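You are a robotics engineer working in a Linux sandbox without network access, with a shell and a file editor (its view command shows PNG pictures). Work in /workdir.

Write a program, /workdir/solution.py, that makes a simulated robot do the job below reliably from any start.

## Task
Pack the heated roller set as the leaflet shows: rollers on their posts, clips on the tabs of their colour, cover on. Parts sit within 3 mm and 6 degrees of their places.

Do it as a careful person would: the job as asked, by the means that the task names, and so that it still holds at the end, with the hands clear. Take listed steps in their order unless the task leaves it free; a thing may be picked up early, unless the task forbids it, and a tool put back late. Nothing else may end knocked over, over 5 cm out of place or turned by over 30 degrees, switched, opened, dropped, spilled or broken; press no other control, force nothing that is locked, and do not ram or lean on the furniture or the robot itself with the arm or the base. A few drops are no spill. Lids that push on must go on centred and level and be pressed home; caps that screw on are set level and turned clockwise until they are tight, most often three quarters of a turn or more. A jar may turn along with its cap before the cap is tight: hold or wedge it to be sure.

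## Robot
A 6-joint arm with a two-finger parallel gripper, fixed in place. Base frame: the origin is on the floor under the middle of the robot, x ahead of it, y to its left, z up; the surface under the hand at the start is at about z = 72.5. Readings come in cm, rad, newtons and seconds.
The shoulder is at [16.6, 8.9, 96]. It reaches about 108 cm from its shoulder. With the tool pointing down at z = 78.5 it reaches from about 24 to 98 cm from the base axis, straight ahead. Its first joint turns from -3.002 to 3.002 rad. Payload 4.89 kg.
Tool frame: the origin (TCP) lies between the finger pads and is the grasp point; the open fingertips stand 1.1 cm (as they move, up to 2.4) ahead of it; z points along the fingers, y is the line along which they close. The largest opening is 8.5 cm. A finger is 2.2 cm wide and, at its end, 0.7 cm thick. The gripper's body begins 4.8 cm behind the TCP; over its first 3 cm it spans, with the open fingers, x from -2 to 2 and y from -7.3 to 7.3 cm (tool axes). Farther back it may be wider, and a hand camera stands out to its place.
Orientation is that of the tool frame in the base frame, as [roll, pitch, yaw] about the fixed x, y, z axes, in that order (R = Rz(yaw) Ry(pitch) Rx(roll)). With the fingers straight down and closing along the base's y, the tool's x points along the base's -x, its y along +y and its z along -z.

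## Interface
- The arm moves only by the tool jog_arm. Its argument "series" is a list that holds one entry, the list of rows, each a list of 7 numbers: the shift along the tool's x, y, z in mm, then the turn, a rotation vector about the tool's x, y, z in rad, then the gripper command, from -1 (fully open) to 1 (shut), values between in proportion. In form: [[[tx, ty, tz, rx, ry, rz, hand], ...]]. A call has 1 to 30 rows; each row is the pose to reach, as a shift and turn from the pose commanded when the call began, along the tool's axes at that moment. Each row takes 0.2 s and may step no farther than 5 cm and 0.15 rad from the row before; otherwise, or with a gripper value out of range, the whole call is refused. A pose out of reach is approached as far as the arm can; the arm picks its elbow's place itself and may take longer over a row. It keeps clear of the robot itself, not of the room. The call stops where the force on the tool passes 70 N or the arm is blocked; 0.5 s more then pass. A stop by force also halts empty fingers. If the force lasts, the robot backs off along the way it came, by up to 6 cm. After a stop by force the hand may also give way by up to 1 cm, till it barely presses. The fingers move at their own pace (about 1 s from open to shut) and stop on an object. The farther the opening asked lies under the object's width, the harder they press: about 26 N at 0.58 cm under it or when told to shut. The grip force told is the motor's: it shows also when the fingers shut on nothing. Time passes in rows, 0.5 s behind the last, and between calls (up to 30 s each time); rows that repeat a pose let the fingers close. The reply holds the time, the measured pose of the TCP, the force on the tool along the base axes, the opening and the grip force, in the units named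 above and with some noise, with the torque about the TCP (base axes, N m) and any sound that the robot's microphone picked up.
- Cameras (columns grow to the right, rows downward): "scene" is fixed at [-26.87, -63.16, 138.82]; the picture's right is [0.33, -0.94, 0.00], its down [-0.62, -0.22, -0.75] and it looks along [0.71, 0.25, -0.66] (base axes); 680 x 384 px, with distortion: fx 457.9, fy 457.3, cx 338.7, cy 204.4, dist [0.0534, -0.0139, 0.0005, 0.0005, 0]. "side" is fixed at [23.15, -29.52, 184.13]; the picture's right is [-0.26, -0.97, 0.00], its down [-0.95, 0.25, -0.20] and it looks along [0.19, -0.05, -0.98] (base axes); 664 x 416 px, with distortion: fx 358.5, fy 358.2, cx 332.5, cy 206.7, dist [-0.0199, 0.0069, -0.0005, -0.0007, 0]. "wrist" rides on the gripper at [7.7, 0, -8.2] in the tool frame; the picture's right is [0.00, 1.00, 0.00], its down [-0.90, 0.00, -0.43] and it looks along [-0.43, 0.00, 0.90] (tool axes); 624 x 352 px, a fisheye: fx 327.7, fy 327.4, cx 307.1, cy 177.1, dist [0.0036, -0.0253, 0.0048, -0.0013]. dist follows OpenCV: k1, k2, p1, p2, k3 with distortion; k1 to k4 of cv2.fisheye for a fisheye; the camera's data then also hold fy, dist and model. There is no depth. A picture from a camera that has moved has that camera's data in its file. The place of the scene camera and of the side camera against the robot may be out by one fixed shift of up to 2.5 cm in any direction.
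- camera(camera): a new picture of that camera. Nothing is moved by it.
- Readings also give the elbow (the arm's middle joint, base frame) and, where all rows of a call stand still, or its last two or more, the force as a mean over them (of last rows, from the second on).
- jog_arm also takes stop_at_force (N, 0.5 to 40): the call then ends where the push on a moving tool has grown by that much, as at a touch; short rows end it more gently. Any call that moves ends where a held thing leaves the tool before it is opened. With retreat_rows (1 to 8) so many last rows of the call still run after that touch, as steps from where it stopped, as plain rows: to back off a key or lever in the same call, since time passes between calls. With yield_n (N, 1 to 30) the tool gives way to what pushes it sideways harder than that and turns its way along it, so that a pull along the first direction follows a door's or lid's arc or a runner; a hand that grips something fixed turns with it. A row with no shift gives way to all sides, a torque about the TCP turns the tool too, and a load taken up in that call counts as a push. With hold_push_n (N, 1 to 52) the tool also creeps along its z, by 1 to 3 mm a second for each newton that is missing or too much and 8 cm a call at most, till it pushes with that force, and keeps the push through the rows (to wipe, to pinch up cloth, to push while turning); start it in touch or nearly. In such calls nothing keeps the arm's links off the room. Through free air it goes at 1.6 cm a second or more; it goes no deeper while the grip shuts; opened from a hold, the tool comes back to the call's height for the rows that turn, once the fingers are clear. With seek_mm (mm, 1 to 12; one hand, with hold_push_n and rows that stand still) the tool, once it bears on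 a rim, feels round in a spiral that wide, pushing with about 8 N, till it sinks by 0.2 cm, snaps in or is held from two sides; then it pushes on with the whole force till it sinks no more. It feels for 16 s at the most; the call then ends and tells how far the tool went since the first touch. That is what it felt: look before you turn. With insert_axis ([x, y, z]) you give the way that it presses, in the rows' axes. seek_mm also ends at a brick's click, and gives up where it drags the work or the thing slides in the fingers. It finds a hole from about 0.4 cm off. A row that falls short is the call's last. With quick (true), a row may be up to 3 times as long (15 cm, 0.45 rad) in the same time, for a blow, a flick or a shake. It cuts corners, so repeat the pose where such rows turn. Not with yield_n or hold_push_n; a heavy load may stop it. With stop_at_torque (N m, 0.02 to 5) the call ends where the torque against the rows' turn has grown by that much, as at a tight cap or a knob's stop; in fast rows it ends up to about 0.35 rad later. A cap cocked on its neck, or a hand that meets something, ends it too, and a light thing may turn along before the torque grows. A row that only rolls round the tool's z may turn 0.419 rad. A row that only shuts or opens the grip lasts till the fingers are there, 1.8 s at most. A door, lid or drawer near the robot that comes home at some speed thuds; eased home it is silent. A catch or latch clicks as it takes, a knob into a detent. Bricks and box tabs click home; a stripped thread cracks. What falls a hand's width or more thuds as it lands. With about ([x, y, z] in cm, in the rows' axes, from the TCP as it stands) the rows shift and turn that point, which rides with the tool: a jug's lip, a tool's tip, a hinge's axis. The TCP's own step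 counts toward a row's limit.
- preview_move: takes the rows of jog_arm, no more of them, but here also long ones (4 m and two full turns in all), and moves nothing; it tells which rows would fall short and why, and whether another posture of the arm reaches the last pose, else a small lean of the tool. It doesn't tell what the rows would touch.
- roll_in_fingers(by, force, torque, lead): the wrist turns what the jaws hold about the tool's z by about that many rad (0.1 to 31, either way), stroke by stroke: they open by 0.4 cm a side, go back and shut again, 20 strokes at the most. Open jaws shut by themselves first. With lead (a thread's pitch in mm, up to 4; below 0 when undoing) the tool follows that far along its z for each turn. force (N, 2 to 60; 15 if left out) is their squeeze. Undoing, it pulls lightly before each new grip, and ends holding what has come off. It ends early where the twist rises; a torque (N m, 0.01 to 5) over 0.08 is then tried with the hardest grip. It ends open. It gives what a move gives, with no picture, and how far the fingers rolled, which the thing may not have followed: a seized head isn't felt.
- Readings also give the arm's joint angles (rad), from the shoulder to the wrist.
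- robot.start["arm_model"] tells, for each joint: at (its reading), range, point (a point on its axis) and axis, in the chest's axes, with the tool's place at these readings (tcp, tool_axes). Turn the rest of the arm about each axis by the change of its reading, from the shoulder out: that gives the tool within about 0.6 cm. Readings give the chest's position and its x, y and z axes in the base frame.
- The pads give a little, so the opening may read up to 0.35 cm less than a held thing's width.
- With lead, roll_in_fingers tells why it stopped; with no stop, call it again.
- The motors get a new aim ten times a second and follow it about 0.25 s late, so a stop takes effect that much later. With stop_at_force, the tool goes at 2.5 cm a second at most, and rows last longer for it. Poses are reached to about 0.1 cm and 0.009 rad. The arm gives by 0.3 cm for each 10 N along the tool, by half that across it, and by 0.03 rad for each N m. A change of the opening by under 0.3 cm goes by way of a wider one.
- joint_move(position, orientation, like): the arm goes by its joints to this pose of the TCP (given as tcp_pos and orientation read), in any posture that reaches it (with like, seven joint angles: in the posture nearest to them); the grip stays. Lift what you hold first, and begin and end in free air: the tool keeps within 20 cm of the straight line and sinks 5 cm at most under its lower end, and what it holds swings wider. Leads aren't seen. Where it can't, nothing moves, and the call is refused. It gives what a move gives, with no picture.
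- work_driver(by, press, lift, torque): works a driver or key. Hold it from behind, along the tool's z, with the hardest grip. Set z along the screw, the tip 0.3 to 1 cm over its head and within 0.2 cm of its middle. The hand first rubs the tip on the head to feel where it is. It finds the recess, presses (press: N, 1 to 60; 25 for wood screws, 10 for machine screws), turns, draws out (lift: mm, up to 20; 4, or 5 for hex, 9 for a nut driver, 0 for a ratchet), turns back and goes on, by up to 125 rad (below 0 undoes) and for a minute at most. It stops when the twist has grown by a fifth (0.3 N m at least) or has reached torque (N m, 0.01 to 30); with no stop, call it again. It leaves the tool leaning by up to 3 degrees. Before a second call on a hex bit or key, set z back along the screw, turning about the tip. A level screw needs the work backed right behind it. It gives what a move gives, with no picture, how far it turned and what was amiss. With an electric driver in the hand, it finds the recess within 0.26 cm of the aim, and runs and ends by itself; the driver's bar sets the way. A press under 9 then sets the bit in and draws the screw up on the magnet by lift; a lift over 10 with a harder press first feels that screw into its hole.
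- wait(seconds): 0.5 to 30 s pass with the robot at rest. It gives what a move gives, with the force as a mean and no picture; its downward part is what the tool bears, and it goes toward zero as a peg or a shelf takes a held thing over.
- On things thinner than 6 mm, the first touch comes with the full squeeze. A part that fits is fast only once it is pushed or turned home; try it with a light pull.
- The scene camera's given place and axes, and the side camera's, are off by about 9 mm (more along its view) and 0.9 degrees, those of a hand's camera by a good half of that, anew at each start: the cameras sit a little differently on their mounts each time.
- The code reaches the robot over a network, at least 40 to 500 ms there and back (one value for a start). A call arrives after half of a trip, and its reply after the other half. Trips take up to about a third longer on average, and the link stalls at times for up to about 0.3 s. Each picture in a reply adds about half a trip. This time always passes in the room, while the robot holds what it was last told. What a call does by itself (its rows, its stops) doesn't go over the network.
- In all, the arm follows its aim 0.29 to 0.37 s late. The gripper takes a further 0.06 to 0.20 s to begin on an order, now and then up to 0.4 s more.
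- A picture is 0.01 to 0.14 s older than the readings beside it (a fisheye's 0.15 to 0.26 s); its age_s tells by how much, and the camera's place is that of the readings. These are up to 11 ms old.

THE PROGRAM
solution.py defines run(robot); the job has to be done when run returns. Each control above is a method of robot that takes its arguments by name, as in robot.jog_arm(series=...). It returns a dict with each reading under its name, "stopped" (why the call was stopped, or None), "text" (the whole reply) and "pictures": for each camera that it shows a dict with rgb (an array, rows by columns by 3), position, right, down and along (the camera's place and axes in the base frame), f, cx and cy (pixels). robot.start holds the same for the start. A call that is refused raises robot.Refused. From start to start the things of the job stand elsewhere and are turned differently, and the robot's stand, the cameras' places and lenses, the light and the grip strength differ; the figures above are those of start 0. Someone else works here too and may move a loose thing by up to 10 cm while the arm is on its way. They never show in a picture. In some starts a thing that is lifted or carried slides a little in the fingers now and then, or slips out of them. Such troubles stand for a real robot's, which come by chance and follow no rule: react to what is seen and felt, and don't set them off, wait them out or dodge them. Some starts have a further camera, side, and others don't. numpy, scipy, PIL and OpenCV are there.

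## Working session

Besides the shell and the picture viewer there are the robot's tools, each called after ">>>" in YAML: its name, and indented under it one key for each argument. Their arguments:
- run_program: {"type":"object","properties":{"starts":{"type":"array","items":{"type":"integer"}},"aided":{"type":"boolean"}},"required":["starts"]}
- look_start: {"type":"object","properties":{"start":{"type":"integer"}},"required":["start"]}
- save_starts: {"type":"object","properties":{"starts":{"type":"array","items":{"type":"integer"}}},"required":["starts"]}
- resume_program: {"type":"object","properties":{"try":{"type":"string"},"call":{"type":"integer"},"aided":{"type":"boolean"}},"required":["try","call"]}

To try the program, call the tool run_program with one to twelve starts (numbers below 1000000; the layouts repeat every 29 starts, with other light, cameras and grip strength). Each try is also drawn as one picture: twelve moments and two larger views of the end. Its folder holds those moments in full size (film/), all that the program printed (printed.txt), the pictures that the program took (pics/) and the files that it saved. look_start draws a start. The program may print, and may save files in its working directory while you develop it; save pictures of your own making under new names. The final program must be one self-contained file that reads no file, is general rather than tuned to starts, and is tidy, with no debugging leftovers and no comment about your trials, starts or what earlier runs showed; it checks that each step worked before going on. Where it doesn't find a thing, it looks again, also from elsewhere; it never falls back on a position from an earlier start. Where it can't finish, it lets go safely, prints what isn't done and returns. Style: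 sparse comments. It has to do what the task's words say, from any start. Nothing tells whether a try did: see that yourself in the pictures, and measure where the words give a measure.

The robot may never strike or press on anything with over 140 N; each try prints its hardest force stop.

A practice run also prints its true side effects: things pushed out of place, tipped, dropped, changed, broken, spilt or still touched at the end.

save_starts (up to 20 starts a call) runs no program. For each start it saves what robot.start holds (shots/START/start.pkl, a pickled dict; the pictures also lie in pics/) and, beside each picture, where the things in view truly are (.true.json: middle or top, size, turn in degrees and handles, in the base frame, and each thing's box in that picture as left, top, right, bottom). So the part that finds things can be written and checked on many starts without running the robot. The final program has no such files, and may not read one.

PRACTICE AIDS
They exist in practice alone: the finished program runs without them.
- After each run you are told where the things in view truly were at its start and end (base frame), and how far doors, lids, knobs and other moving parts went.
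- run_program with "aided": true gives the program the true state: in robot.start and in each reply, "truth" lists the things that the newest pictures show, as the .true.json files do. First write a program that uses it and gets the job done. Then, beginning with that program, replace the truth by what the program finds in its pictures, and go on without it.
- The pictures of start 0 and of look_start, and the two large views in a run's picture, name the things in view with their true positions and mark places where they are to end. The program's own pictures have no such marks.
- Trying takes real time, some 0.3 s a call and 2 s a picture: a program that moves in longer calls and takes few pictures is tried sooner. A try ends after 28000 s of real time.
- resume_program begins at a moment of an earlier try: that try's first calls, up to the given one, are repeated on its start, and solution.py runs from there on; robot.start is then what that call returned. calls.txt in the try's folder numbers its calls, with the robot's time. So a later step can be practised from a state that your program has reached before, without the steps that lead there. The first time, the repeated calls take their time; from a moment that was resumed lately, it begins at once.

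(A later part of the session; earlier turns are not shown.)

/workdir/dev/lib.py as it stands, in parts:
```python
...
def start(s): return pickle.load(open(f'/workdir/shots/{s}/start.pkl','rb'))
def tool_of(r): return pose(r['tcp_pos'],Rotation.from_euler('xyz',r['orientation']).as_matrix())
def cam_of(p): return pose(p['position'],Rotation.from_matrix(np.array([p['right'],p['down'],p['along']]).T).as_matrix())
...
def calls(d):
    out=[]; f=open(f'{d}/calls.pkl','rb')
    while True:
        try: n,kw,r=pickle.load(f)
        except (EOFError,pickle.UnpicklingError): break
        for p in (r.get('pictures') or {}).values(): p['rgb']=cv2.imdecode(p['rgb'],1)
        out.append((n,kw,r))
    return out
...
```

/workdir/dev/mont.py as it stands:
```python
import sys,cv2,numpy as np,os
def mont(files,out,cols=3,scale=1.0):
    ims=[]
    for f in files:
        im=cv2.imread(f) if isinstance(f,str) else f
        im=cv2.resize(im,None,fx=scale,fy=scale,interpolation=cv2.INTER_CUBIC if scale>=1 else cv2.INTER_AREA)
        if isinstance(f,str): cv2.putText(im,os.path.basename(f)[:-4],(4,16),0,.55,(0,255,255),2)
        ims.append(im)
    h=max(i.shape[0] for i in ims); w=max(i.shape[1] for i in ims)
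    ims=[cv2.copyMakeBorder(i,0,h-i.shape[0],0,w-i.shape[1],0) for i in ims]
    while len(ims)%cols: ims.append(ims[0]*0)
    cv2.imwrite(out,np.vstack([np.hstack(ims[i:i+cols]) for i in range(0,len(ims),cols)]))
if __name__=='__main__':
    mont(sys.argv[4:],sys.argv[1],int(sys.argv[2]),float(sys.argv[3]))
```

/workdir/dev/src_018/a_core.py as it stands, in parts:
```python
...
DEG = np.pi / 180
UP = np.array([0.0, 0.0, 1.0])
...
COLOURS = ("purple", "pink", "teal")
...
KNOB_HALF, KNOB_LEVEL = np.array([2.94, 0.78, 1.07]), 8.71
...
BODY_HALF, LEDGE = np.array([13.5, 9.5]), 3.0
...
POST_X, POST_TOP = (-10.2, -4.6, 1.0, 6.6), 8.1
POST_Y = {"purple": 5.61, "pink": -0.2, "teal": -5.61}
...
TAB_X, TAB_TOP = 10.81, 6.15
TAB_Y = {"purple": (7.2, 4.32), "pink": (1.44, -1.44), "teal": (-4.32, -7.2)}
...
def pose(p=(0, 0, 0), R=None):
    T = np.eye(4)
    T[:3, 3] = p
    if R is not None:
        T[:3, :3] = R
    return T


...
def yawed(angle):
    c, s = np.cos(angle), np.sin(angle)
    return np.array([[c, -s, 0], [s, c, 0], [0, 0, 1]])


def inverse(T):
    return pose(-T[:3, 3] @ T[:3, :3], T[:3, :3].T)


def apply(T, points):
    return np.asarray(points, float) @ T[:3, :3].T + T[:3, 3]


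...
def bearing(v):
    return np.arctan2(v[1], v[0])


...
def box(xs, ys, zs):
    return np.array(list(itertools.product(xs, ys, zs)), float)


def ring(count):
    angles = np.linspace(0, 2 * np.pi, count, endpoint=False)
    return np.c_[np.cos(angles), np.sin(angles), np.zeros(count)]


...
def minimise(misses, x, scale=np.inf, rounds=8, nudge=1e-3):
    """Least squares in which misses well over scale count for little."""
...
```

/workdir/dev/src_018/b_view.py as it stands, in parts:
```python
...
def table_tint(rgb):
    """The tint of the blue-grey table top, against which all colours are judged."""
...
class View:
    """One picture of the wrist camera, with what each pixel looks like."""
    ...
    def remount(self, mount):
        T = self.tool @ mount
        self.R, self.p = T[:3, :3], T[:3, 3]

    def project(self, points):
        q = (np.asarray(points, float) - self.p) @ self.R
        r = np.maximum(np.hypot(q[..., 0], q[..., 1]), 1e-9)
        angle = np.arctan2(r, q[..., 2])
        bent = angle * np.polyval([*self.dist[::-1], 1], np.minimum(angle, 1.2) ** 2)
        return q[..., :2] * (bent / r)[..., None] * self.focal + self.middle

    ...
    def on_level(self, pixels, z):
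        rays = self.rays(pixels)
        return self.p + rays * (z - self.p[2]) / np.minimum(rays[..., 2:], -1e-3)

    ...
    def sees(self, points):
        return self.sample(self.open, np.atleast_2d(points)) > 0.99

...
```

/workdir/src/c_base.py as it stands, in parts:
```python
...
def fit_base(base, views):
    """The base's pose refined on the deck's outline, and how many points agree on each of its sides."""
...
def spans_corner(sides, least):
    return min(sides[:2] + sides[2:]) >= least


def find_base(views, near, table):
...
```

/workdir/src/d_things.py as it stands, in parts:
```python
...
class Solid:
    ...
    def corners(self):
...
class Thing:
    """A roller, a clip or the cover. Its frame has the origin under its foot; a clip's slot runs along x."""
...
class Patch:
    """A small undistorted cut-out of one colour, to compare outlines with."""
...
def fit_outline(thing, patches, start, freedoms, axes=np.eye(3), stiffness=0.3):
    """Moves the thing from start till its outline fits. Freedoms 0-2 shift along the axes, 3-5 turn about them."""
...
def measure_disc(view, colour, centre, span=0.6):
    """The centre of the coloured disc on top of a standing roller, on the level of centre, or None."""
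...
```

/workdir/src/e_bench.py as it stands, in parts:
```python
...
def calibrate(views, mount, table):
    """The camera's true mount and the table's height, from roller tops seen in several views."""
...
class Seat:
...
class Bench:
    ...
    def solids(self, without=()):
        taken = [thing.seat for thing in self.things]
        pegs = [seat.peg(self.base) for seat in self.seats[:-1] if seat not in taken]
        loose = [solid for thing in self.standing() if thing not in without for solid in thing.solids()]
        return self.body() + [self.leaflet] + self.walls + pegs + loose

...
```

View /workdir/view/a.png

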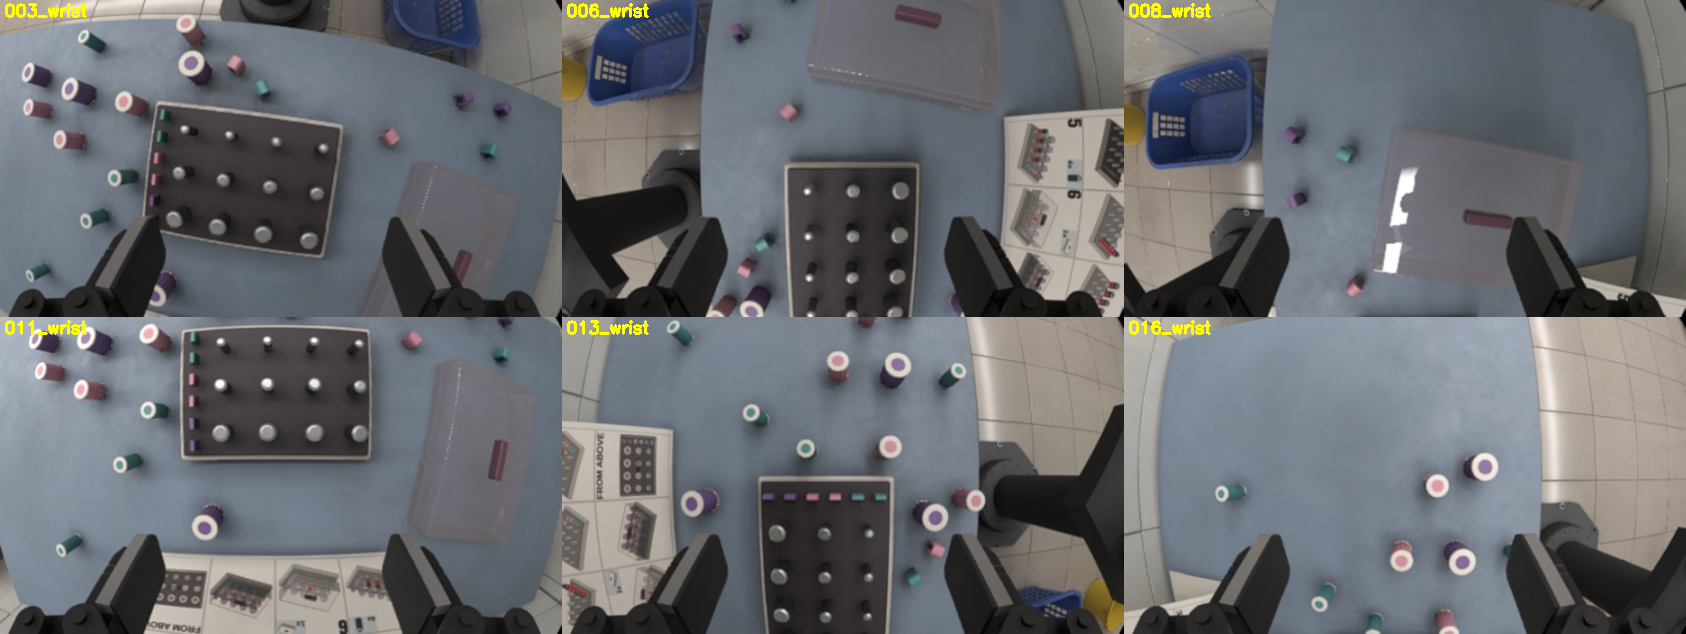

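>>> run_program:
  starts: [324,325,326,327,328,329,330,331,332,333,334,335]

```text
start 324: the program ran to its end; ended at 562 s after 227 calls; force stops 0; side effects: none; picture: runs/020_start324/film.png
truly, at the start (base frame, cm): large roller middle [47.3, -67.8, 75.5], turned 165.0 degrees; large roller middle [26.9, -60.0, 75.5], turned 85.0 degrees; large roller middle [13.2, -51.7, 75.5], turned -156.0 degrees; large roller middle [35.2, -76.9, 75.5], turned -8.0 degrees; medium roller middle [57.4, -52.0, 75.5], turned 127.0 degrees; medium roller middle [20.2, -44.1, 75.5], turned -10.0 degrees; medium roller middle [28.7, -68.7, 75.5], turned -50.0 degrees; medium roller middle [8.9, -62.1, 75.5], turned 1.0 degrees; small roller middle [25.0, -50.6, 75.5], turned -118.0 degrees; small roller middle [40.2, -56.6, 75.5], turned -3.0 degrees; small roller middle [52.1, -58.0, 75.5], turned 44.0 degrees; small roller middle [14.7, -65.6, 75.5], turned 67.0 degrees; roller clip middle [69.9, -10.7, 74.2], turned -113.0 degrees; roller clip middle [51.7, -13.5, 74.2], turned 97.0 degrees; roller clip middle [35.0, -28.9, 74.2], turned 174.0 degrees; roller clip middle [66.3, 0.3, 74.2], turned -59.0 degrees
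truly, at the end (base frame, cm): large roller middle [59.6, -38.0, 79.3], turned 170.0 degrees; large roller middle [47.8, -50.0, 79.3], turned 39.0 degrees; large roller middle [51.6, -46.0, 79.3], turned -111.0 degrees; large roller middle [55.6, -42.1, 79.3], turned -3.0 degrees; medium roller middle [55.4, -34.1, 79.3], turned 132.0 degrees; medium roller middle [47.6, -41.9, 79.3], turned 25.0 degrees; medium roller middle [43.6, -45.9, 79.3], turned -24.0 degrees; medium roller middle [51.5, -38.1, 79.3], turned 46.0 degrees; small roller middle [39.8, -42.0, 79.3], turned -73.0 degrees; small roller middle [51.6, -30.2, 79.3], turned 32.0 degrees; small roller middle [47.7, -34.1, 79.3], turned 49.0 degrees; small roller middle [43.8, -38.1, 79.3], turned 91.0 degrees; roller clip middle [45.9, -54.1, 78.0], turned -135.0 degrees; roller clip middle [43.8, -52.1, 78.0], turned 45.0 degrees; roller clip middle [39.8, -47.9, 78.0], turned -135.0 degrees; roller clip middle [41.8, -50.0, 78.0], turned -135.0 degrees

start 325: the program ran to its end; ended at 764 s after 290 calls; force stops 0; side effects: none; picture: runs/020_start325/film.png
truly, at the start (base frame, cm): large roller middle [48.7, -81.4, 75.5], turned -56.0 degrees; large roller middle [44.3, -93.2, 75.5], turned -96.0 degrees; large roller middle [40.2, -71.1, 75.5], turned -70.0 degrees; large roller middle [44.4, -63.5, 75.5], turned 129.0 degrees; medium roller middle [22.8, -73.9, 75.5], turned -52.0 degrees; medium roller middle [36.5, -58.8, 75.5], turned -67.0 degrees; medium roller middle [31.2, -55.4, 75.5], turned 47.0 degrees; medium roller middle [28.9, -72.9, 75.5], turned -26.0 degrees; small roller middle [36.3, -76.7, 75.5], turned 56.0 degrees; small roller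 middle [23.1, -83.4, 75.5], turned -107.0 degrees; small roller middle [60.2, -72.3, 75.5], turned -162.0 degrees; small roller middle [20.5, -68.3, 75.5], turned -86.0 degrees; roller clip middle [47.9, -36.1, 74.2], turned 36.0 degrees; roller clip middle [69.5, -36.1, 74.2], turned -69.0 degrees; roller clip middle [42.5, -39.2, 74.2], turned -114.0 degrees; roller clip middle [55.7, -28.2, 74.2], turned -19.0 degrees
truly, at the end (base frame, cm): large roller middle [62.1, -56.7, 79.3], turned -71.0 degrees; large roller middle [66.2, -52.8, 79.3], turned -102.0 degrees; large roller middle [58.2, -60.6, 79.3], turned -55.0 degrees; large roller middle [70.2, -48.9, 79.3], turned 174.0 degrees; medium roller middle [66.0, -44.7, 79.3], turned -17.0 degrees; medium roller middle [58.0, -52.5, 79.3], turned -52.0 degrees; medium roller middle [54.1, -56.5, 79.3], turned 92.0 degrees; medium roller middle [62.0, -48.7, 79.3], turned -36.0 degrees; small roller middle [58.2, -44.8, 79.3], turned 80.0 degrees; small roller middle [54.3, -48.8, 79.3], turned -73.0 degrees; small roller middle [62.3, -40.9, 79.3], turned -147.0 degrees; small roller middle [50.3, -52.7, 79.3], turned -112.0 degrees; roller clip middle [56.3, -64.8, 78.0], turned 45.0 degrees; roller clip middle [54.3, -62.7, 78.0], turned -135.0 degrees; roller clip middle [50.2, -58.5, 78.0], turned -135.0 degrees; roller clip middle [52.2, -60.6, 78.0], turned -136.0 degrees

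start 326: the program ran to its end; ended at 543 s after 239 calls; force stops 0; side effects: none; picture: runs/020_start326/film.png
truly, at the start (base frame, cm): large roller middle [28.8, -64.5, 75.5], turned -62.0 degrees; large roller middle [8.3, -74.4, 75.5], turned -77.0 degrees; large roller middle [17.5, -48.2, 75.5], turned 65.0 degrees; large roller middle [54.1, -58.8, 75.5], turned -34.0 degrees; medium roller middle [31.3, -49.0, 75.5], turned 73.0 degrees; medium roller middle [23.7, -51.7, 75.5], turned 74.0 degrees; medium roller middle [43.5, -61.2, 75.5], turned -160.0 degrees; medium roller middle [33.7, -76.8, 75.5], turned -28.0 degrees; small roller middle [17.2, -70.7, 75.5], turned -5.0 degrees; small roller middle [33.0, -39.2, 75.5], turned 47.0 degrees; small roller middle [40.0, -73.1, 75.5], turned 118.0 degrees; small roller middle [5.2, -58.8, 75.5], turned 112.0 degrees; roller clip middle [31.5, -32.4, 74.2], turned -158.0 degrees; roller clip middle [78.0, -0.7, 74.2], turned 60.0 degrees; roller clip middle [76.9, -11.6, 74.2], turned 42.0 degrees; roller clip middle [45.4, -18.9, 74.2], turned 50.0 degrees
truly, at the end (base frame, cm): large roller middle [55.6, -42.1, 79.3], turned -67.0 degrees; large roller middle [51.7, -46.0, 79.3], turned -32.0 degrees; large roller middle [59.7, -38.1, 79.3], turned 120.0 degrees; large roller middle [47.7, -50.1, 79.3], turned -100.0 degrees; medium roller middle [55.6, -34.0, 79.3], turned 109.0 degrees; medium roller middle [43.6, -46.0, 79.3], turned 99.0 degrees; medium roller middle [51.6, -38.0, 79.3], turned -145.0 degrees; medium roller middle [47.5, -42.0, 79.3], turned -33.0 degrees; small roller middle [47.7, -34.2, 79.3], turned 30.0 degrees; small roller middle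 [51.7, -30.2, 79.3], turned 71.0 degrees; small roller middle [39.9, -42.1, 79.3], turned 133.0 degrees; small roller middle [43.7, -38.1, 79.3], turned 157.0 degrees; roller clip middle [45.9, -54.2, 78.0], turned -135.0 degrees; roller clip middle [43.9, -52.1, 78.0], turned 45.0 degrees; roller clip middle [39.7, -48.0, 78.0], turned 44.0 degrees; roller clip middle [41.9, -50.0, 78.0], turned 45.0 degrees

start 327: the program ran to its end; ended at 573 s after 249 calls; force stops 0; side effects: none; picture: runs/020_start327/film.png
truly, at the start (base frame, cm): large roller middle [28.4, -51.8, 75.5], turned 154.0 degrees; large roller middle [22.4, -77.9, 75.5], turned -155.0 degrees; large roller middle [11.2, -55.4, 75.5], turned 49.0 degrees; large roller middle [29.6, -41.1, 75.5], turned 119.0 degrees; medium roller middle [35.0, -69.7, 75.5], turned 37.0 degrees; medium roller middle [19.3, -40.4, 75.5], turned 85.0 degrees; medium roller middle [25.7, -61.5, 75.5], turned 24.0 degrees; medium roller middle [4.4, -67.8, 75.5], turned -130.0 degrees; small roller middle [33.5, -61.9, 75.5], turned -32.0 degrees; small roller middle [55.1, -54.5, 75.5], turned -99.0 degrees; small roller middle [8.0, -59.3, 75.5], turned -79.0 degrees; small roller middle [31.6, -57.2, 75.5], turned 123.0 degrees; roller clip middle [76.6, 5.3, 74.2], turned 48.0 degrees; roller clip middle [64.7, -2.6, 74.2], turned -104.0 degrees; roller clip middle [24.1, -42.5, 74.2], turned -166.0 degrees; roller clip middle [53.7, -13.0, 74.2], turned 118.0 degrees
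truly, at the end (base frame, cm): large roller middle [47.7, -50.1, 79.3], turned 109.0 degrees; large roller middle [51.6, -46.0, 79.3], turned -120.0 degrees; large roller middle [55.7, -42.1, 79.3], turned 94.0 degrees; large roller middle [59.6, -38.2, 79.3], turned 154.0 degrees; medium roller middle [51.5, -38.0, 79.3], turned 62.0 degrees; medium roller middle [43.6, -46.0, 79.3], turned 41.0 degrees; medium roller middle [55.4, -34.0, 79.3], turned 70.0 degrees; medium roller middle [47.6, -42.0, 79.3], turned -86.0 degrees; small roller middle [43.8, -38.1, 79.3], turned -17.0 degrees; small roller middle [51.6, -30.1, 79.3], turned -93.0 degrees; small roller middle [39.7, -42.1, 79.3], turned -64.0 degrees; small roller middle [47.7, -34.2, 79.3], turned 147.0 degrees; roller clip middle [45.8, -54.1, 78.0], turned 45.0 degrees; roller clip middle [43.9, -52.0, 78.0], turned -135.0 degrees; roller clip middle [39.8, -48.0, 78.0], turned -135.0 degrees; roller clip middle [41.8, -50.1, 78.0], turned 45.0 degrees

start 328: the program ran to its end; ended at 605 s after 258 calls; force stops 0; side effects: none; picture: runs/020_start328/film.png
truly, at the start (base frame, cm): large roller middle [29.1, -49.1, 75.5], turned 130.0 degrees; large roller middle [48.6, -82.0, 75.5], turned -53.0 degrees; large roller middle [36.9, -72.9, 75.5], turned -91.0 degrees; large roller middle [38.8, -38.5, 75.5], turned 99.0 degrees; medium roller middle [38.0, -56.4, 75.5], turned 69.0 degrees; medium roller middle [34.9, -50.5, 75.5], turned -40.0 degrees; medium roller middle [28.7, -84.0, 75.5], turned 74.0 degrees; medium roller middle [34.2, -62.4, 75.5], turned -17.0 degrees; small roller middle [25.8, -72.5, 75.5], turned 160.0 degrees; small roller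 middle [30.8, -55.7, 75.5], turned -7.0 degrees; small roller middle [21.5, -59.5, 75.5], turned -30.0 degrees; small roller middle [30.5, -68.0, 75.5], turned -149.0 degrees; roller clip middle [72.0, -42.3, 74.2], turned 44.0 degrees; roller clip middle [58.3, -20.2, 74.2], turned 57.0 degrees; roller clip middle [55.5, -28.9, 74.2], turned -60.0 degrees; roller clip middle [52.2, -31.5, 74.2], turned -25.0 degrees
truly, at the end (base frame, cm): large roller middle [62.7, -49.2, 79.3], turned 166.0 degrees; large roller middle [66.6, -45.2, 79.3], turned -5.0 degrees; large roller middle [54.8, -57.0, 79.3], turned -140.0 degrees; large roller middle [58.8, -53.1, 79.3], turned 115.0 degrees; medium roller middle [58.6, -45.0, 79.3], turned 95.0 degrees; medium roller middle [62.6, -41.1, 79.3], turned 25.0 degrees; medium roller middle [50.7, -53.0, 79.3], turned 119.0 degrees; medium roller middle [54.7, -49.0, 79.3], turned 8.0 degrees; small roller middle [54.8, -41.3, 79.3], turned -165.0 degrees; small roller middle [50.8, -45.2, 79.3], turned 19.0 degrees; small roller middle [46.9, -49.1, 79.3], turned -15.0 degrees; small roller middle [58.7, -37.2, 79.3], turned -113.0 degrees; roller clip middle [50.9, -59.2, 78.0], turned 45.0 degrees; roller clip middle [52.9, -61.2, 78.0], turned 45.0 degrees; roller clip middle [46.8, -55.0, 78.0], turned -135.0 degrees; roller clip middle [48.8, -57.0, 78.0], turned 45.0 degrees

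start 329: the program ran to its end; ended at 562 s after 239 calls; force stops 0; side effects: none; picture: runs/020_start329/film.png
truly, at the start (base frame, cm): large roller middle [47.1, -79.6, 75.5], turned 106.0 degrees; large roller middle [46.0, -70.4, 75.5], turned 116.0 degrees; large roller middle [38.2, -52.3, 75.5], turned 131.0 degrees; large roller middle [34.9, -59.8, 75.5], turned 59.0 degrees; medium roller middle [35.2, -75.6, 75.5], turned 101.0 degrees; medium roller middle [36.7, -37.7, 75.5], turned -168.0 degrees; medium roller middle [25.1, -55.1, 75.5], turned 20.0 degrees; medium roller middle [24.7, -46.8, 75.5], turned 67.0 degrees; small roller middle [30.6, -82.6, 75.5], turned 65.0 degrees; small roller middle [44.1, -26.9, 75.5], turned 100.0 degrees; small roller middle [53.4, -62.7, 75.5], turned 115.0 degrees; small roller middle [29.6, -63.8, 75.5], turned 6.0 degrees; roller clip middle [46.7, -23.0, 74.2], turned -35.0 degrees; roller clip middle [64.7, -15.2, 74.2], turned 164.0 degrees; roller clip middle [56.7, -14.8, 74.2], turned 144.0 degrees; roller clip middle [64.6, -5.7, 74.2], turned 98.0 degrees
truly, at the end (base frame, cm): large roller middle [54.7, -50.0, 79.3], turned 61.0 degrees; large roller middle [66.7, -38.2, 79.3], turned 161.0 degrees; large roller middle [62.7, -42.1, 79.3], turned 146.0 degrees; large roller middle [58.7, -46.1, 79.3], turned 84.0 degrees; medium roller middle [62.6, -33.9, 79.3], turned 136.0 degrees; medium roller middle [50.8, -45.9, 79.3], turned -132.0 degrees; medium roller middle [54.7, -42.0, 79.3], turned 45.0 degrees; medium roller middle [58.7, -38.0, 79.3], turned 102.0 degrees; small roller middle [50.8, -38.1, 79.3], turned 100.0 degrees; small roller middle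 [54.8, -34.2, 79.3], turned 106.0 degrees; small roller middle [58.8, -30.1, 79.3], turned 131.0 degrees; small roller middle [46.9, -42.1, 79.3], turned 1.0 degrees; roller clip middle [53.0, -54.0, 78.0], turned 45.0 degrees; roller clip middle [50.9, -52.1, 78.0], turned -135.0 degrees; roller clip middle [48.9, -50.0, 78.0], turned 46.0 degrees; roller clip middle [46.8, -48.0, 78.0], turned 45.0 degrees

start 330: the program ran to its end; ended at 552 s after 237 calls; force stops 0; side effects: none; picture: runs/020_start330/film.png
truly, at the start (base frame, cm): large roller middle [39.2, -79.2, 75.5], turned 157.0 degrees; large roller middle [32.2, -70.5, 75.5], turned -95.0 degrees; large roller middle [40.0, -56.0, 75.5], turned 32.0 degrees; large roller middle [27.9, -41.6, 75.5], turned -31.0 degrees; medium roller middle [42.7, -28.2, 75.5], turned -41.0 degrees; medium roller middle [26.4, -82.0, 75.5], turned -179.0 degrees; medium roller middle [16.1, -74.1, 75.5], turned 124.0 degrees; medium roller middle [33.3, -49.7, 75.5], turned 29.0 degrees; small roller middle [39.1, -66.5, 75.5], turned 129.0 degrees; small roller middle [47.9, -67.6, 75.5], turned -106.0 degrees; small roller middle [21.6, -53.8, 75.5], turned -101.0 degrees; small roller middle [34.4, -34.0, 75.5], turned -26.0 degrees; roller clip middle [64.0, -8.4, 74.2], turned -65.0 degrees; roller clip middle [75.2, -6.2, 74.2], turned -8.0 degrees; roller clip middle [44.0, -35.7, 74.2], turned 61.0 degrees; roller clip middle [70.8, -2.6, 74.2], turned 46.0 degrees
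truly, at the end (base frame, cm): large roller middle [54.7, -50.0, 79.3], turned 112.0 degrees; large roller middle [58.7, -46.1, 79.3], turned -59.0 degrees; large roller middle [66.7, -38.2, 79.3], turned 37.0 degrees; large roller middle [62.7, -42.1, 79.3], turned -6.0 degrees; medium roller middle [54.6, -42.0, 79.3], turned -36.0 degrees; medium roller middle [62.6, -34.0, 79.3], turned -137.0 degrees; medium roller middle [50.6, -45.9, 79.3], turned 159.0 degrees; medium roller middle [58.7, -38.0, 79.3], turned 54.0 degrees; small roller middle [58.8, -30.3, 79.3], turned 162.0 degrees; small roller middle [54.8, -34.2, 79.3], turned -82.0 degrees; small roller middle [50.8, -38.1, 79.3], turned -66.0 degrees; small roller middle [46.9, -42.1, 79.3], turned -40.0 degrees; roller clip middle [53.0, -54.1, 78.0], turned -135.0 degrees; roller clip middle [50.9, -52.0, 78.0], turned 45.0 degrees; roller clip middle [46.8, -48.0, 78.0], turned 45.0 degrees; roller clip middle [48.8, -50.0, 78.0], turned 45.0 degrees

start 331: the program ran to its end; ended at 522 s after 222 calls; force stops 0; side effects: none; picture: runs/020_start331/film.png
truly, at the start (base frame, cm): large roller middle [26.1, -53.5, 75.5], turned 143.0 degrees; large roller middle [25.5, -71.9, 75.5], turned 13.0 degrees; large roller middle [16.7, -63.8, 75.5], turned 6.0 degrees; large roller middle [30.3, -57.4, 75.5], turned 130.0 degrees; medium roller middle [50.9, -16.0, 75.5], turned 98.0 degrees; medium roller middle [37.8, -84.7, 75.5], turned 20.0 degrees; medium roller middle [9.8, -60.5, 75.5], turned -53.0 degrees; medium roller middle [11.8, -75.2, 75.5], turned -30.0 degrees; small roller middle [34.4, -73.4, 75.5], turned 172.0 degrees; small roller middle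 [32.7, -63.0, 75.5], turned -85.0 degrees; small roller middle [45.3, -24.8, 75.5], turned -167.0 degrees; small roller middle [46.4, -61.1, 75.5], turned -117.0 degrees; roller clip middle [66.0, -10.6, 74.2], turned -36.0 degrees; roller clip middle [62.0, -20.8, 74.2], turned 44.0 degrees; roller clip middle [41.9, -27.8, 74.2], turned 72.0 degrees; roller clip middle [63.1, -28.5, 74.2], turned -112.0 degrees
truly, at the end (base frame, cm): large roller middle [55.7, -42.1, 79.3], turned 178.0 degrees; large roller middle [47.7, -50.0, 79.3], turned -32.0 degrees; large roller middle [51.7, -46.0, 79.3], turned 61.0 degrees; large roller middle [59.6, -38.1, 79.3], turned 175.0 degrees; medium roller middle [51.6, -37.9, 79.3], turned 83.0 degrees; medium roller middle [55.6, -34.0, 79.3], turned 54.0 degrees; medium roller middle [43.7, -45.9, 79.3], turned -89.0 degrees; medium roller middle [47.6, -41.9, 79.3], turned 4.0 degrees; small roller middle [39.8, -42.0, 79.3], turned -173.0 degrees; small roller middle [43.8, -38.1, 79.3], turned -60.0 degrees; small roller middle [47.7, -34.2, 79.3], turned -172.0 degrees; small roller middle [51.7, -30.2, 79.3], turned -102.0 degrees; roller clip middle [43.9, -52.0, 78.0], turned -135.0 degrees; roller clip middle [45.9, -54.1, 78.0], turned 45.0 degrees; roller clip middle [39.8, -48.0, 78.0], turned 45.0 degrees; roller clip middle [41.8, -50.0, 78.0], turned -135.0 degrees

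start 332: the program ran to its end; ended at 744 s after 284 calls; force stops 0; side effects: none; picture: runs/020_start332/film.png
truly, at the start (base frame, cm): large roller middle [29.5, -58.8, 75.5], turned -34.0 degrees; large roller middle [54.1, -47.6, 75.5], turned 63.0 degrees; large roller middle [33.2, -71.9, 75.5], turned -153.0 degrees; large roller middle [39.2, -56.9, 75.5], turned -122.0 degrees; medium roller middle [19.4, -42.1, 75.5], turned 144.0 degrees; medium roller middle [24.7, -45.2, 75.5], turned 172.0 degrees; medium roller middle [23.8, -53.6, 75.5], turned -129.0 degrees; medium roller middle [41.2, -19.9, 75.5], turned 166.0 degrees; small roller middle [29.0, -39.1, 75.5], turned 42.0 degrees; small roller middle [15.3, -64.5, 75.5], turned -35.0 degrees; small roller middle [40.9, -62.8, 75.5], turned 5.0 degrees; small roller middle [35.3, -46.3, 75.5], turned 53.0 degrees; roller clip middle [29.2, -26.7, 74.2], turned 86.0 degrees; roller clip middle [46.3, -11.8, 74.2], turned -11.0 degrees; roller clip middle [33.7, -23.6, 74.2], turned -61.0 degrees; roller clip middle [50.2, -14.2, 74.2], turned 122.0 degrees
truly, at the end (base frame, cm): large roller middle [55.7, -35.1, 79.3], turned 31.0 degrees; large roller middle [59.7, -31.0, 79.3], turned -40.0 degrees; large roller middle [47.7, -42.9, 79.3], turned 162.0 degrees; large roller middle [51.8, -38.9, 79.3], turned -127.0 degrees; medium roller middle [51.6, -30.9, 79.3], turned 179.0 degrees; medium roller middle [55.5, -26.9, 79.3], turned -147.0 degrees; medium roller middle [47.7, -34.9, 79.3], turned -93.0 degrees; medium roller middle [43.6, -38.8, 79.3], turned 90.0 degrees; small roller middle [47.7, -27.0, 79.3], turned 77.0 degrees; small roller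 middle [39.9, -35.1, 79.3], turned -20.0 degrees; small roller middle [43.8, -31.0, 79.3], turned 20.0 degrees; small roller middle [51.7, -23.2, 79.3], turned 87.0 degrees; roller clip middle [46.0, -47.1, 78.0], turned 45.0 degrees; roller clip middle [43.9, -44.9, 78.0], turned 45.0 degrees; roller clip middle [41.9, -42.9, 78.0], turned -135.0 degrees; roller clip middle [39.9, -40.9, 78.0], turned 45.0 degrees

start 333: the program ran to its end; ended at 623 s after 260 calls; force stops 0; side effects: none; picture: runs/020_start333/film.png
truly, at the start (base frame, cm): large roller middle [46.1, -61.8, 75.5], turned 60.0 degrees; large roller middle [53.4, -67.3, 75.5], turned 122.0 degrees; large roller middle [18.9, -69.7, 75.5], turned -87.0 degrees; large roller middle [33.3, -61.6, 75.5], turned 55.0 degrees; medium roller middle [49.3, -71.7, 75.5], turned 127.0 degrees; medium roller middle [35.4, -47.2, 75.5], turned -78.0 degrees; medium roller middle [26.2, -64.2, 75.5], turned 57.0 degrees; medium roller middle [44.5, -54.1, 75.5], turned -128.0 degrees; small roller middle [29.0, -77.3, 75.5], turned -68.0 degrees; small roller middle [62.5, -57.2, 75.5], turned 83.0 degrees; small roller middle [40.1, -37.7, 75.5], turned 119.0 degrees; small roller middle [27.6, -44.2, 75.5], turned -128.0 degrees; roller clip middle [68.7, -53.6, 74.2], turned 123.0 degrees; roller clip middle [65.7, -15.7, 74.2], turned -150.0 degrees; roller clip middle [71.8, -33.7, 74.2], turned -63.0 degrees; roller clip middle [35.7, -33.7, 74.2], turned -87.0 degrees
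truly, at the end (base frame, cm): large roller middle [54.7, -50.0, 79.3], turned 4.0 degrees; large roller middle [66.6, -38.2, 79.3], turned 157.0 degrees; large roller middle [58.8, -46.0, 79.3], turned -43.0 degrees; large roller middle [62.6, -42.1, 79.3], turned 92.0 degrees; medium roller middle [54.6, -41.9, 79.3], turned 142.0 degrees; medium roller middle [58.6, -38.0, 79.3], turned -53.0 degrees; medium roller middle [50.6, -45.9, 79.3], turned 72.0 degrees; medium roller middle [62.5, -34.0, 79.3], turned -83.0 degrees; small roller middle [54.7, -34.2, 79.3], turned -32.0 degrees; small roller middle [50.9, -38.2, 79.3], turned 88.0 degrees; small roller middle [46.8, -42.1, 79.3], turned 85.0 degrees; small roller middle [58.7, -30.2, 79.3], turned 74.0 degrees; roller clip middle [50.9, -52.1, 78.0], turned 45.0 degrees; roller clip middle [53.0, -54.1, 78.0], turned -135.0 degrees; roller clip middle [46.9, -48.1, 78.0], turned -135.0 degrees; roller clip middle [48.8, -50.1, 78.0], turned -135.0 degrees

start 334: the program ran to its end; ended at 610 s after 249 calls; force stops 0; side effects: none; picture: runs/020_start334/film.png
truly, at the start (base frame, cm): large roller middle [21.5, -60.4, 75.5], turned 37.0 degrees; large roller middle [14.6, -64.6, 75.5], turned 94.0 degrees; large roller middle [21.1, -49.3, 75.5], turned 146.0 degrees; large roller middle [34.4, -62.3, 75.5], turned 33.0 degrees; medium roller middle [-2.0, -75.9, 75.5], turned -157.0 degrees; medium roller middle [23.9, -78.6, 75.5], turned -166.0 degrees; medium roller middle [7.4, -59.0, 75.5], turned 142.0 degrees; medium roller middle [6.6, -65.9, 75.5], turned 86.0 degrees; small roller middle [30.2, -68.0, 75.5], turned 58.0 degrees; small roller middle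 [27.1, -28.2, 75.5], turned 82.0 degrees; small roller middle [30.6, -55.2, 75.5], turned 44.0 degrees; small roller middle [6.5, -48.1, 75.5], turned -120.0 degrees; roller clip middle [46.8, -17.5, 74.2], turned -29.0 degrees; roller clip middle [49.9, -8.0, 74.2], turned -10.0 degrees; roller clip middle [76.9, -11.5, 74.2], turned -68.0 degrees; roller clip middle [67.4, -0.1, 74.2], turned 4.0 degrees
truly, at the end (base frame, cm): large roller middle [44.5, -46.0, 79.3], turned 63.0 degrees; large roller middle [52.4, -38.1, 79.3], turned 139.0 degrees; large roller middle [40.7, -50.0, 79.3], turned 172.0 degrees; large roller middle [48.5, -42.1, 79.3], turned 38.0 degrees; medium roller middle [48.3, -34.0, 79.3], turned -102.0 degrees; medium roller middle [36.5, -45.9, 79.3], turned -150.0 degrees; medium roller middle [44.4, -37.9, 79.3], turned -173.0 degrees; medium roller middle [40.4, -42.0, 79.3], turned 122.0 degrees; small roller middle [32.6, -42.1, 79.3], turned 63.0 degrees; small roller middle [36.6, -38.1, 79.3], turned 97.0 degrees; small roller middle [40.5, -34.1, 79.3], turned 69.0 degrees; small roller middle [44.4, -30.1, 79.3], turned -65.0 degrees; roller clip middle [36.7, -52.1, 78.0], turned 45.0 degrees; roller clip middle [38.8, -54.1, 78.0], turned 46.0 degrees; roller clip middle [32.7, -48.0, 78.0], turned -134.0 degrees; roller clip middle [34.7, -50.1, 78.0], turned 46.0 degrees

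start 335: the program ran to its end; ended at 534 s after 225 calls; force stops 0; side effects: none; picture: runs/020_start335/film.png
truly, at the start (base frame, cm): large roller middle [37.5, -37.3, 75.5], turned 86.0 degrees; large roller middle [20.8, -57.3, 75.5], turned -125.0 degrees; large roller middle [28.2, -48.0, 75.5], turned 170.0 degrees; large roller middle [65.7, -52.7, 75.5], turned 4.0 degrees; medium roller middle [41.4, -54.3, 75.5], turned -70.0 degrees; medium roller middle [14.7, -68.8, 75.5], turned -15.0 degrees; medium roller middle [28.2, -56.6, 75.5], turned 35.0 degrees; medium roller middle [44.3, -85.8, 75.5], turned -148.0 degrees; small roller middle [43.9, -65.0, 75.5], turned -140.0 degrees; small roller middle [29.0, -69.8, 75.5], turned -74.0 degrees; small roller middle [40.0, -31.9, 75.5], turned -82.0 degrees; small roller middle [22.6, -43.7, 75.5], turned 41.0 degrees; roller clip middle [72.9, -13.0, 74.2], turned 44.0 degrees; roller clip middle [89.6, 1.1, 74.2], turned -104.0 degrees; roller clip middle [71.9, -4.9, 74.2], turned 157.0 degrees; roller clip middle [64.5, -19.3, 74.2], turned -73.0 degrees
truly, at the end (base frame, cm): large roller middle [66.7, -38.1, 79.3], turned 90.0 degrees; large roller middle [58.7, -46.0, 79.3], turned -80.0 degrees; large roller middle [62.6, -42.1, 79.3], turned -125.0 degrees; large roller middle [54.8, -50.1, 79.3], turned -61.0 degrees; medium roller middle [50.6, -45.9, 79.3], turned -56.0 degrees; medium roller middle [54.6, -42.0, 79.3], turned 30.0 degrees; medium roller middle [58.5, -38.0, 79.3], turned 71.0 degrees; medium roller middle [62.5, -34.1, 79.3], turned -113.0 degrees; small roller middle [54.7, -34.1, 79.3], turned -115.0 degrees; small roller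 middle [58.8, -30.2, 79.3], turned -30.0 degrees; small roller middle [50.9, -38.1, 79.3], turned -78.0 degrees; small roller middle [46.8, -42.1, 79.3], turned 55.0 degrees; roller clip middle [50.9, -52.0, 78.0], turned 45.0 degrees; roller clip middle [52.9, -54.1, 78.0], turned -135.0 degrees; roller clip middle [48.9, -50.0, 78.0], turned 45.0 degrees; roller clip middle [46.8, -48.1, 78.0], turned -135.0 degrees
```

```bash
cd /workdir; cat > dev/endcheck.py <<'EOF'
from lib import *
def load(f,tint,w):
    p=json.load(open(f[:-4]+'.json')); p['rgb']=cv2.imread(f)[...,::-1].copy()
    return p,cam_of(p)
S=start(0); M=inverse(tool_of(S))@cam_of(S['pictures']['wrist'])
def view(f,tint,w):
    p,C=load(f,tint,w); return View(p,C@inverse(M),w,M,tint)
def base_from(v,base,z):
    A,B=[],[]
    for c in COLOURS:
        for x in POST_X:
            l=np.array([x,POST_Y[c],9.8]); g=apply(base,l)
            if v.sees(g+1.5*ring(8)).all():
                m=measure_disc(v,c,g,0.9)
                if m is not None: A.append(l); B.append(m)
    A,B=np.array(A),np.array(B)
    if len(A)<3: return None,len(A),9
    def T(x): return base@pose((x[0],x[1],x[3]),yawed(x[2]/10))
    px=v.project(B)
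    x,r=minimise(lambda x:((v.project(apply(T(x),A))-px)/20).ravel(),np.zeros(4))
    return T(x),len(A),abs(r).max()
crops=[]
for d in sys.argv[1:]:
    F=sorted(glob.glob(d+'/pics/*_wrist.png')); tint=table_tint(cv2.imread(F[1])[...,::-1].copy())
    # last picture of the full base before the cover
    V0=[view(f,tint,8.5) for f in F[1:7]]
    base=find_base(V0,V0[0].on_level(V0[0].middle,72.5),72.5)
    v=view(F[-1],tint,2.4)
    for k in ('purple','pink','teal'): v.colour[k]=np.ones_like(v.light)
    best=max((base_from(v,base@pose(s),0) for s in box((0,.5,-.5),(0,.5,-.5),[0])),key=lambda b:b[1]-b[2])
    b,n,res=best
    v=view(F[-1],tint,2.4); cov=Thing('cover','pink'); P=b@pose(UP*LEDGE)
    sc,T=fit_outline(cov,[Patch(v,'pink',apply(P,UP*KNOB_LEVEL),4.1)],P,(0,1,5)); off=inverse(P)@T
    line=f'{d[-3:]} printed {os.path.getsize(d+"/printed.txt")} cover: discs {n} fit {sc:.2f} off {np.linalg.norm(off[:2,3]):.2f} cm {bearing(off[:,0])/DEG:.1f} deg'
    for f in F[::-1]:
        v=view(f,tint,8.5)
        if abs(v.p[2]-72.5-33)<3:
            b,n,res=max((base_from(v,base@pose(s),0) for s in box((0,.5,-.5),(0,.5,-.5),[0])),key=lambda b:b[1]-b[2])
            if n>=10:
                o=[]
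                for c in COLOURS:
                    for y in TAB_Y[c]:
                        th=Thing('clip',c); P=b@Seat('clip',c,TAB_X,y).local
                        riv=[th.solids(b@Seat('clip',c,TAB_X,y2).local)[0].corners() for y2 in TAB_Y[c] if y2!=y]
                        sc,T=fit_outline(th,[Patch(v,c,apply(P,UP*1.7),3.0,[],riv)],P,(0,1,5)); off=inverse(P)@T
                        o.append((sc,np.linalg.norm(off[:2,3]),abs(bearing(off[:,0]))/DEG))
                o=np.array(o); line+=f' | teal clips fit {o[4:,0].min():.2f} off {o[4:,1].max():.2f} cm {o[4:,2].max():.1f} deg'
                u=v.project(apply(b,(1,0,6))).astype(int); im=cv2.copyMakeBorder(v.rgb[...,::-1],200,200,200,200,0)[u[1]+200-110:u[1]+200+110,u[0]+200-170:u[0]+200+170].copy()
                cv2.putText(im,d[-3:],(4,16),0,.55,(0,255,255),2); crops.append(im); break
    print(line)
mont(crops,'/workdir/view/a.png',6,0.8)
EOF
cd dev; python endcheck.py ../runs/019_* ../runs/020_*
```

```text
find_base 1.1 [ 31  30  38 112]
312 printed 0 cover: discs 6 fit 0.96 off 0.07 cm 0.9 deg
find_base 1.4 [76 91  0 59]
313 printed 0 cover: discs 5 fit 0.98 off 0.06 cm -0.1 deg | teal clips fit 0.89 off 0.17 cm 2.4 deg
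find_base 1.35 [ 68  82  62 103]
314 printed 0 cover: discs 6 fit 0.96 off 0.08 cm 0.4 deg | teal clips fit 0.90 off 0.05 cm 3.0 deg
find_base 1.25 [25 62 38 47]
315 printed 0 cover: discs 4 fit 0.99 off 0.05 cm 0.7 deg
find_base 1.12 [ 24  96  37 109]
316 printed 0 cover: discs 4 fit 0.98 off 0.05 cm 0.1 deg | teal clips fit 0.89 off 0.13 cm 4.0 deg
find_base 1.38 [44 52 66 57]
317 printed 0 cover: discs 5 fit 0.98 off 0.10 cm 0.1 deg | teal clips fit 0.88 off 0.24 cm 2.9 deg
find_base 1.3 [ 74  64  34 165]
318 printed 0 cover: discs 6 fit 0.96 off 0.00 cm 0.3 deg | teal clips fit 0.91 off 0.12 cm 2.0 deg
find_base 1.23 [  0  57 104  52]
319 printed 0 cover: discs 6 fit 0.96 off 0.09 cm 0.5 deg | teal clips fit 0.91 off 0.18 cm 6.0 deg
find_base 1.34 [ 67  70  42 104]
320 printed 0 cover: discs 6 fit 0.96 off 0.12 cm 0.6 deg | teal clips fit 0.93 off 0.10 cm 4.1 deg
find_base 1.21 [57 64 54 43]Traceback (most recent call last):
  File "/workdir/dev/endcheck.py", line 32, in <module>
    v=view(F[-1],tint,2.4); cov=Thing('cover','pink'); P=b@pose(UP*LEDGE)
                                                         ~^~~~~~~~~~~~~~~
ValueError: matmul: Input operand 0 does not have enough dimensions (has 0, gufunc core with signature (n?,k),(k,m?)->(n?,m?) requires 1)
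```

View /workdir/view/a.png

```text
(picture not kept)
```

```bash
cd /workdir; cat > dev/endcheck.py <<'EOF'
from lib import *
import lib; lib.log=lambda *a:None
S=start(0); M=inverse(tool_of(S))@cam_of(S['pictures']['wrist'])
def view(f,tint,w,mount=M):
    p=json.load(open(f[:-4]+'.json')); p['rgb']=cv2.imread(f)[...,::-1].copy()
    return View(p,cam_of(p)@inverse(NOM),w,mount,tint)
def base_from(v,base):
    A,B=[],[]
    for c in COLOURS:
        for x in POST_X:
            l=np.array([x,POST_Y[c],9.8]); g=apply(base,l)
            if v.sees(g+1.5*ring(8)).all():
                m=measure_disc(v,c,g,0.9)
                if m is not None: A.append(l); B.append(m)
    A,B=np.array(A),np.array(B)
    if len(A)<3: return None,len(A),9
    def T(x): return base@pose((x[0],x[1],x[3]),yawed(x[2]/10))
    px=v.project(B)
    x,r=minimise(lambda x:((v.project(apply(T(x),A))-px)/20).ravel(),np.zeros(4))
    return T(x),len(A),abs(r).max()
NOM=M
def one(d):
    F=sorted(glob.glob(d+'/pics/*_wrist.png')); tint=table_tint(cv2.imread(F[1])[...,::-1].copy())
    V0=[view(f,tint,8.5) for f in F[1:10]]
    m,z,_=calibrate(V0,M,72.5)
    for v in V0: v.remount(m)
    base=find_base(V0,V0[0].on_level(V0[0].middle,72.5),z)
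    v=view(F[-1],tint,2.4,m)
    for k in COLOURS: v.colour[k]=np.ones_like(v.light)
    b,n,res=max((base_from(v,base@pose(s)) for s in box((0,.5,-.5),(0,.5,-.5),[0])),key=lambda b:b[1]-b[2])
    if b is None: b=base
    v=view(F[-1],tint,2.4,m); cov=Thing('cover','pink'); P=b@pose(UP*LEDGE)
    sc,T=fit_outline(cov,[Patch(v,'pink',apply(P,UP*KNOB_LEVEL),4.1)],P,(0,1,5)); off=inverse(P)@T
    line=f'{d[-3:]} printed {os.path.getsize(d+"/printed.txt")} cover: discs {n} fit {sc:.2f} off {np.linalg.norm(off[:2,3]):.2f} cm {bearing(off[:,0])/DEG:4.1f} deg'
    got={0:[],1:[]}; crop=None
    for f in F[10:-2]:
        v=view(f,tint,3.0,m)
        if abs(v.p[2]-72.5-33)<3 and np.linalg.norm(v.on_level(v.middle,z)-apply(base,(3,-3,0)))<3:
            u=v.project(apply(base,(1,0,6))).astype(int); crop=cv2.copyMakeBorder(v.rgb[...,::-1],200,200,200,200,0)[u[1]+90:u[1]+310,u[0]+30:u[0]+370].copy()
        bb,sides=fit_base(base,[v])
        if not spans_corner(sides,8): continue
        for i,y in enumerate(TAB_Y['teal']):
            th=Thing('clip','teal'); P=bb@Seat('clip','teal',TAB_X,y).local
            if not v.sees(apply(P,UP*3)+1.6*ring(8)).all() or np.linalg.norm(v.p-P[:3,3])>24: continue
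            riv=[th.solids(bb@Seat('clip','teal',TAB_X,TAB_Y['teal'][1-i]).local)[0].corners()]
            sc,T=fit_outline(th,[Patch(v,'teal',apply(P,UP*1.7),3.0,[],riv)],P,(0,1,5)); off=inverse(P)@T
            if sc>0.93: got[i].append((off[0,3],off[1,3],bearing(off[:,0])/DEG))
    for i in (0,1):
        g=np.median(got[i],axis=0) if got[i] else np.full(3,np.nan)
        line+=f' | teal{i} n{len(got[i])} {np.hypot(g[0],g[1]):.2f} cm {g[2]:4.1f} deg'
    cv2.putText(crop,d[-3:],(4,16),0,.55,(0,255,255),2)
    return line,crop
import multiprocessing as mp
with mp.Pool(4) as p: R=p.map(one,sys.argv[1:])
for l,_ in R: print(l)
mont([c for _,c in R],'/workdir/view/a.png',6,0.8)
EOF
cd dev; time python endcheck.py ../runs/019_* ../runs/020_* 2>&1 | tail -30
```

```text
312 printed 0 cover: discs 6 fit 0.96 off 0.09 cm  1.0 deg | teal0 n5 0.09 cm -0.2 deg | teal1 n2 0.10 cm -1.9 deg
313 printed 0 cover: discs 6 fit 0.98 off 0.08 cm -0.0 deg | teal0 n7 0.03 cm  0.5 deg | teal1 n5 0.13 cm  1.9 deg
314 printed 0 cover: discs 6 fit 0.96 off 0.07 cm  0.4 deg | teal0 n7 0.03 cm -0.7 deg | teal1 n7 0.05 cm  0.3 deg
315 printed 0 cover: discs 5 fit 0.98 off 0.03 cm  0.7 deg | teal0 n6 0.04 cm -0.2 deg | teal1 n5 0.09 cm  0.1 deg
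316 printed 0 cover: discs 5 fit 0.98 off 0.04 cm -0.1 deg | teal0 n7 0.11 cm -0.5 deg | teal1 n5 0.05 cm -0.1 deg
317 printed 0 cover: discs 5 fit 0.98 off 0.08 cm  0.1 deg | teal0 n4 0.07 cm  0.5 deg | teal1 n5 0.07 cm  0.3 deg
318 printed 0 cover: discs 7 fit 0.96 off 0.06 cm  0.2 deg | teal0 n11 0.02 cm  0.4 deg | teal1 n6 0.05 cm  0.1 deg
319 printed 0 cover: discs 6 fit 0.96 off 0.07 cm  0.5 deg | teal0 n7 0.02 cm -0.1 deg | teal1 n5 0.03 cm  1.5 deg
320 printed 0 cover: discs 6 fit 0.96 off 0.11 cm  0.3 deg | teal0 n3 0.04 cm -0.3 deg | teal1 n3 0.07 cm -0.3 deg
321 printed 0 cover: discs 6 fit 0.93 off 0.05 cm  0.3 deg | teal0 n4 0.04 cm -1.1 deg | teal1 n3 0.04 cm  0.4 deg
322 printed 0 cover: discs 5 fit 0.98 off 0.10 cm  0.1 deg | teal0 n8 0.06 cm  0.6 deg | teal1 n6 0.07 cm  1.1 deg
323 printed 0 cover: discs 6 fit 0.98 off 0.09 cm -0.2 deg | teal0 n5 0.05 cm  1.7 deg | teal1 n3 0.15 cm  0.1 deg
324 printed 0 cover: discs 6 fit 0.96 off 0.11 cm -0.0 deg | teal0 n11 0.04 cm  0.3 deg | teal1 n12 0.02 cm  0.3 deg
325 printed 0 cover: discs 5 fit 0.98 off 0.12 cm -0.6 deg | teal0 n9 0.08 cm -0.2 deg | teal1 n6 0.11 cm -0.4 deg
326 printed 0 cover: discs 5 fit 0.98 off 0.08 cm -0.6 deg | teal0 n7 0.11 cm  0.1 deg | teal1 n5 0.04 cm  0.6 deg
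327 printed 0 cover: discs 6 fit 0.97 off 0.05 cm  0.0 deg | teal0 n8 0.03 cm  0.2 deg | teal1 n7 0.17 cm  0.1 deg
328 printed 0 cover: discs 8 fit 0.96 off 0.11 cm  0.2 deg | teal0 n8 0.03 cm  0.3 deg | teal1 n10 0.07 cm  1.1 deg
329 printed 0 cover: discs 6 fit 0.96 off 0.07 cm  0.4 deg | teal0 n6 0.06 cm  0.3 deg | teal1 n5 0.07 cm  2.2 deg
330 printed 0 cover: discs 6 fit 0.96 off 0.06 cm  0.4 deg | teal0 n4 0.05 cm -0.3 deg | teal1 n4 0.03 cm -2.0 deg
331 printed 0 cover: discs 6 fit 0.97 off 0.10 cm  0.6 deg | teal0 n8 0.05 cm -0.4 deg | teal1 n4 0.07 cm -1.1 deg
332 printed 0 cover: discs 6 fit 0.97 off 0.04 cm  0.1 deg | teal0 n7 0.05 cm  0.3 deg | teal1 n5 0.07 cm  0.0 deg
333 printed 0 cover: discs 6 fit 0.96 off 0.02 cm  0.6 deg | teal0 n8 0.06 cm  0.4 deg | teal1 n8 0.07 cm  0.4 deg
334 printed 0 cover: discs 6 fit 0.98 off 0.19 cm -0.0 deg | teal0 n4 0.07 cm  0.2 deg | teal1 n2 0.03 cm -0.0 deg
335 printed 0 cover: discs 6 fit 0.95 off 0.14 cm  0.2 deg | teal0 n5 0.07 cm  0.5 deg | teal1 n4 0.08 cm -1.8 deg
real	2m11.853s
user	4m7.565s
sys	0m11.265s
```

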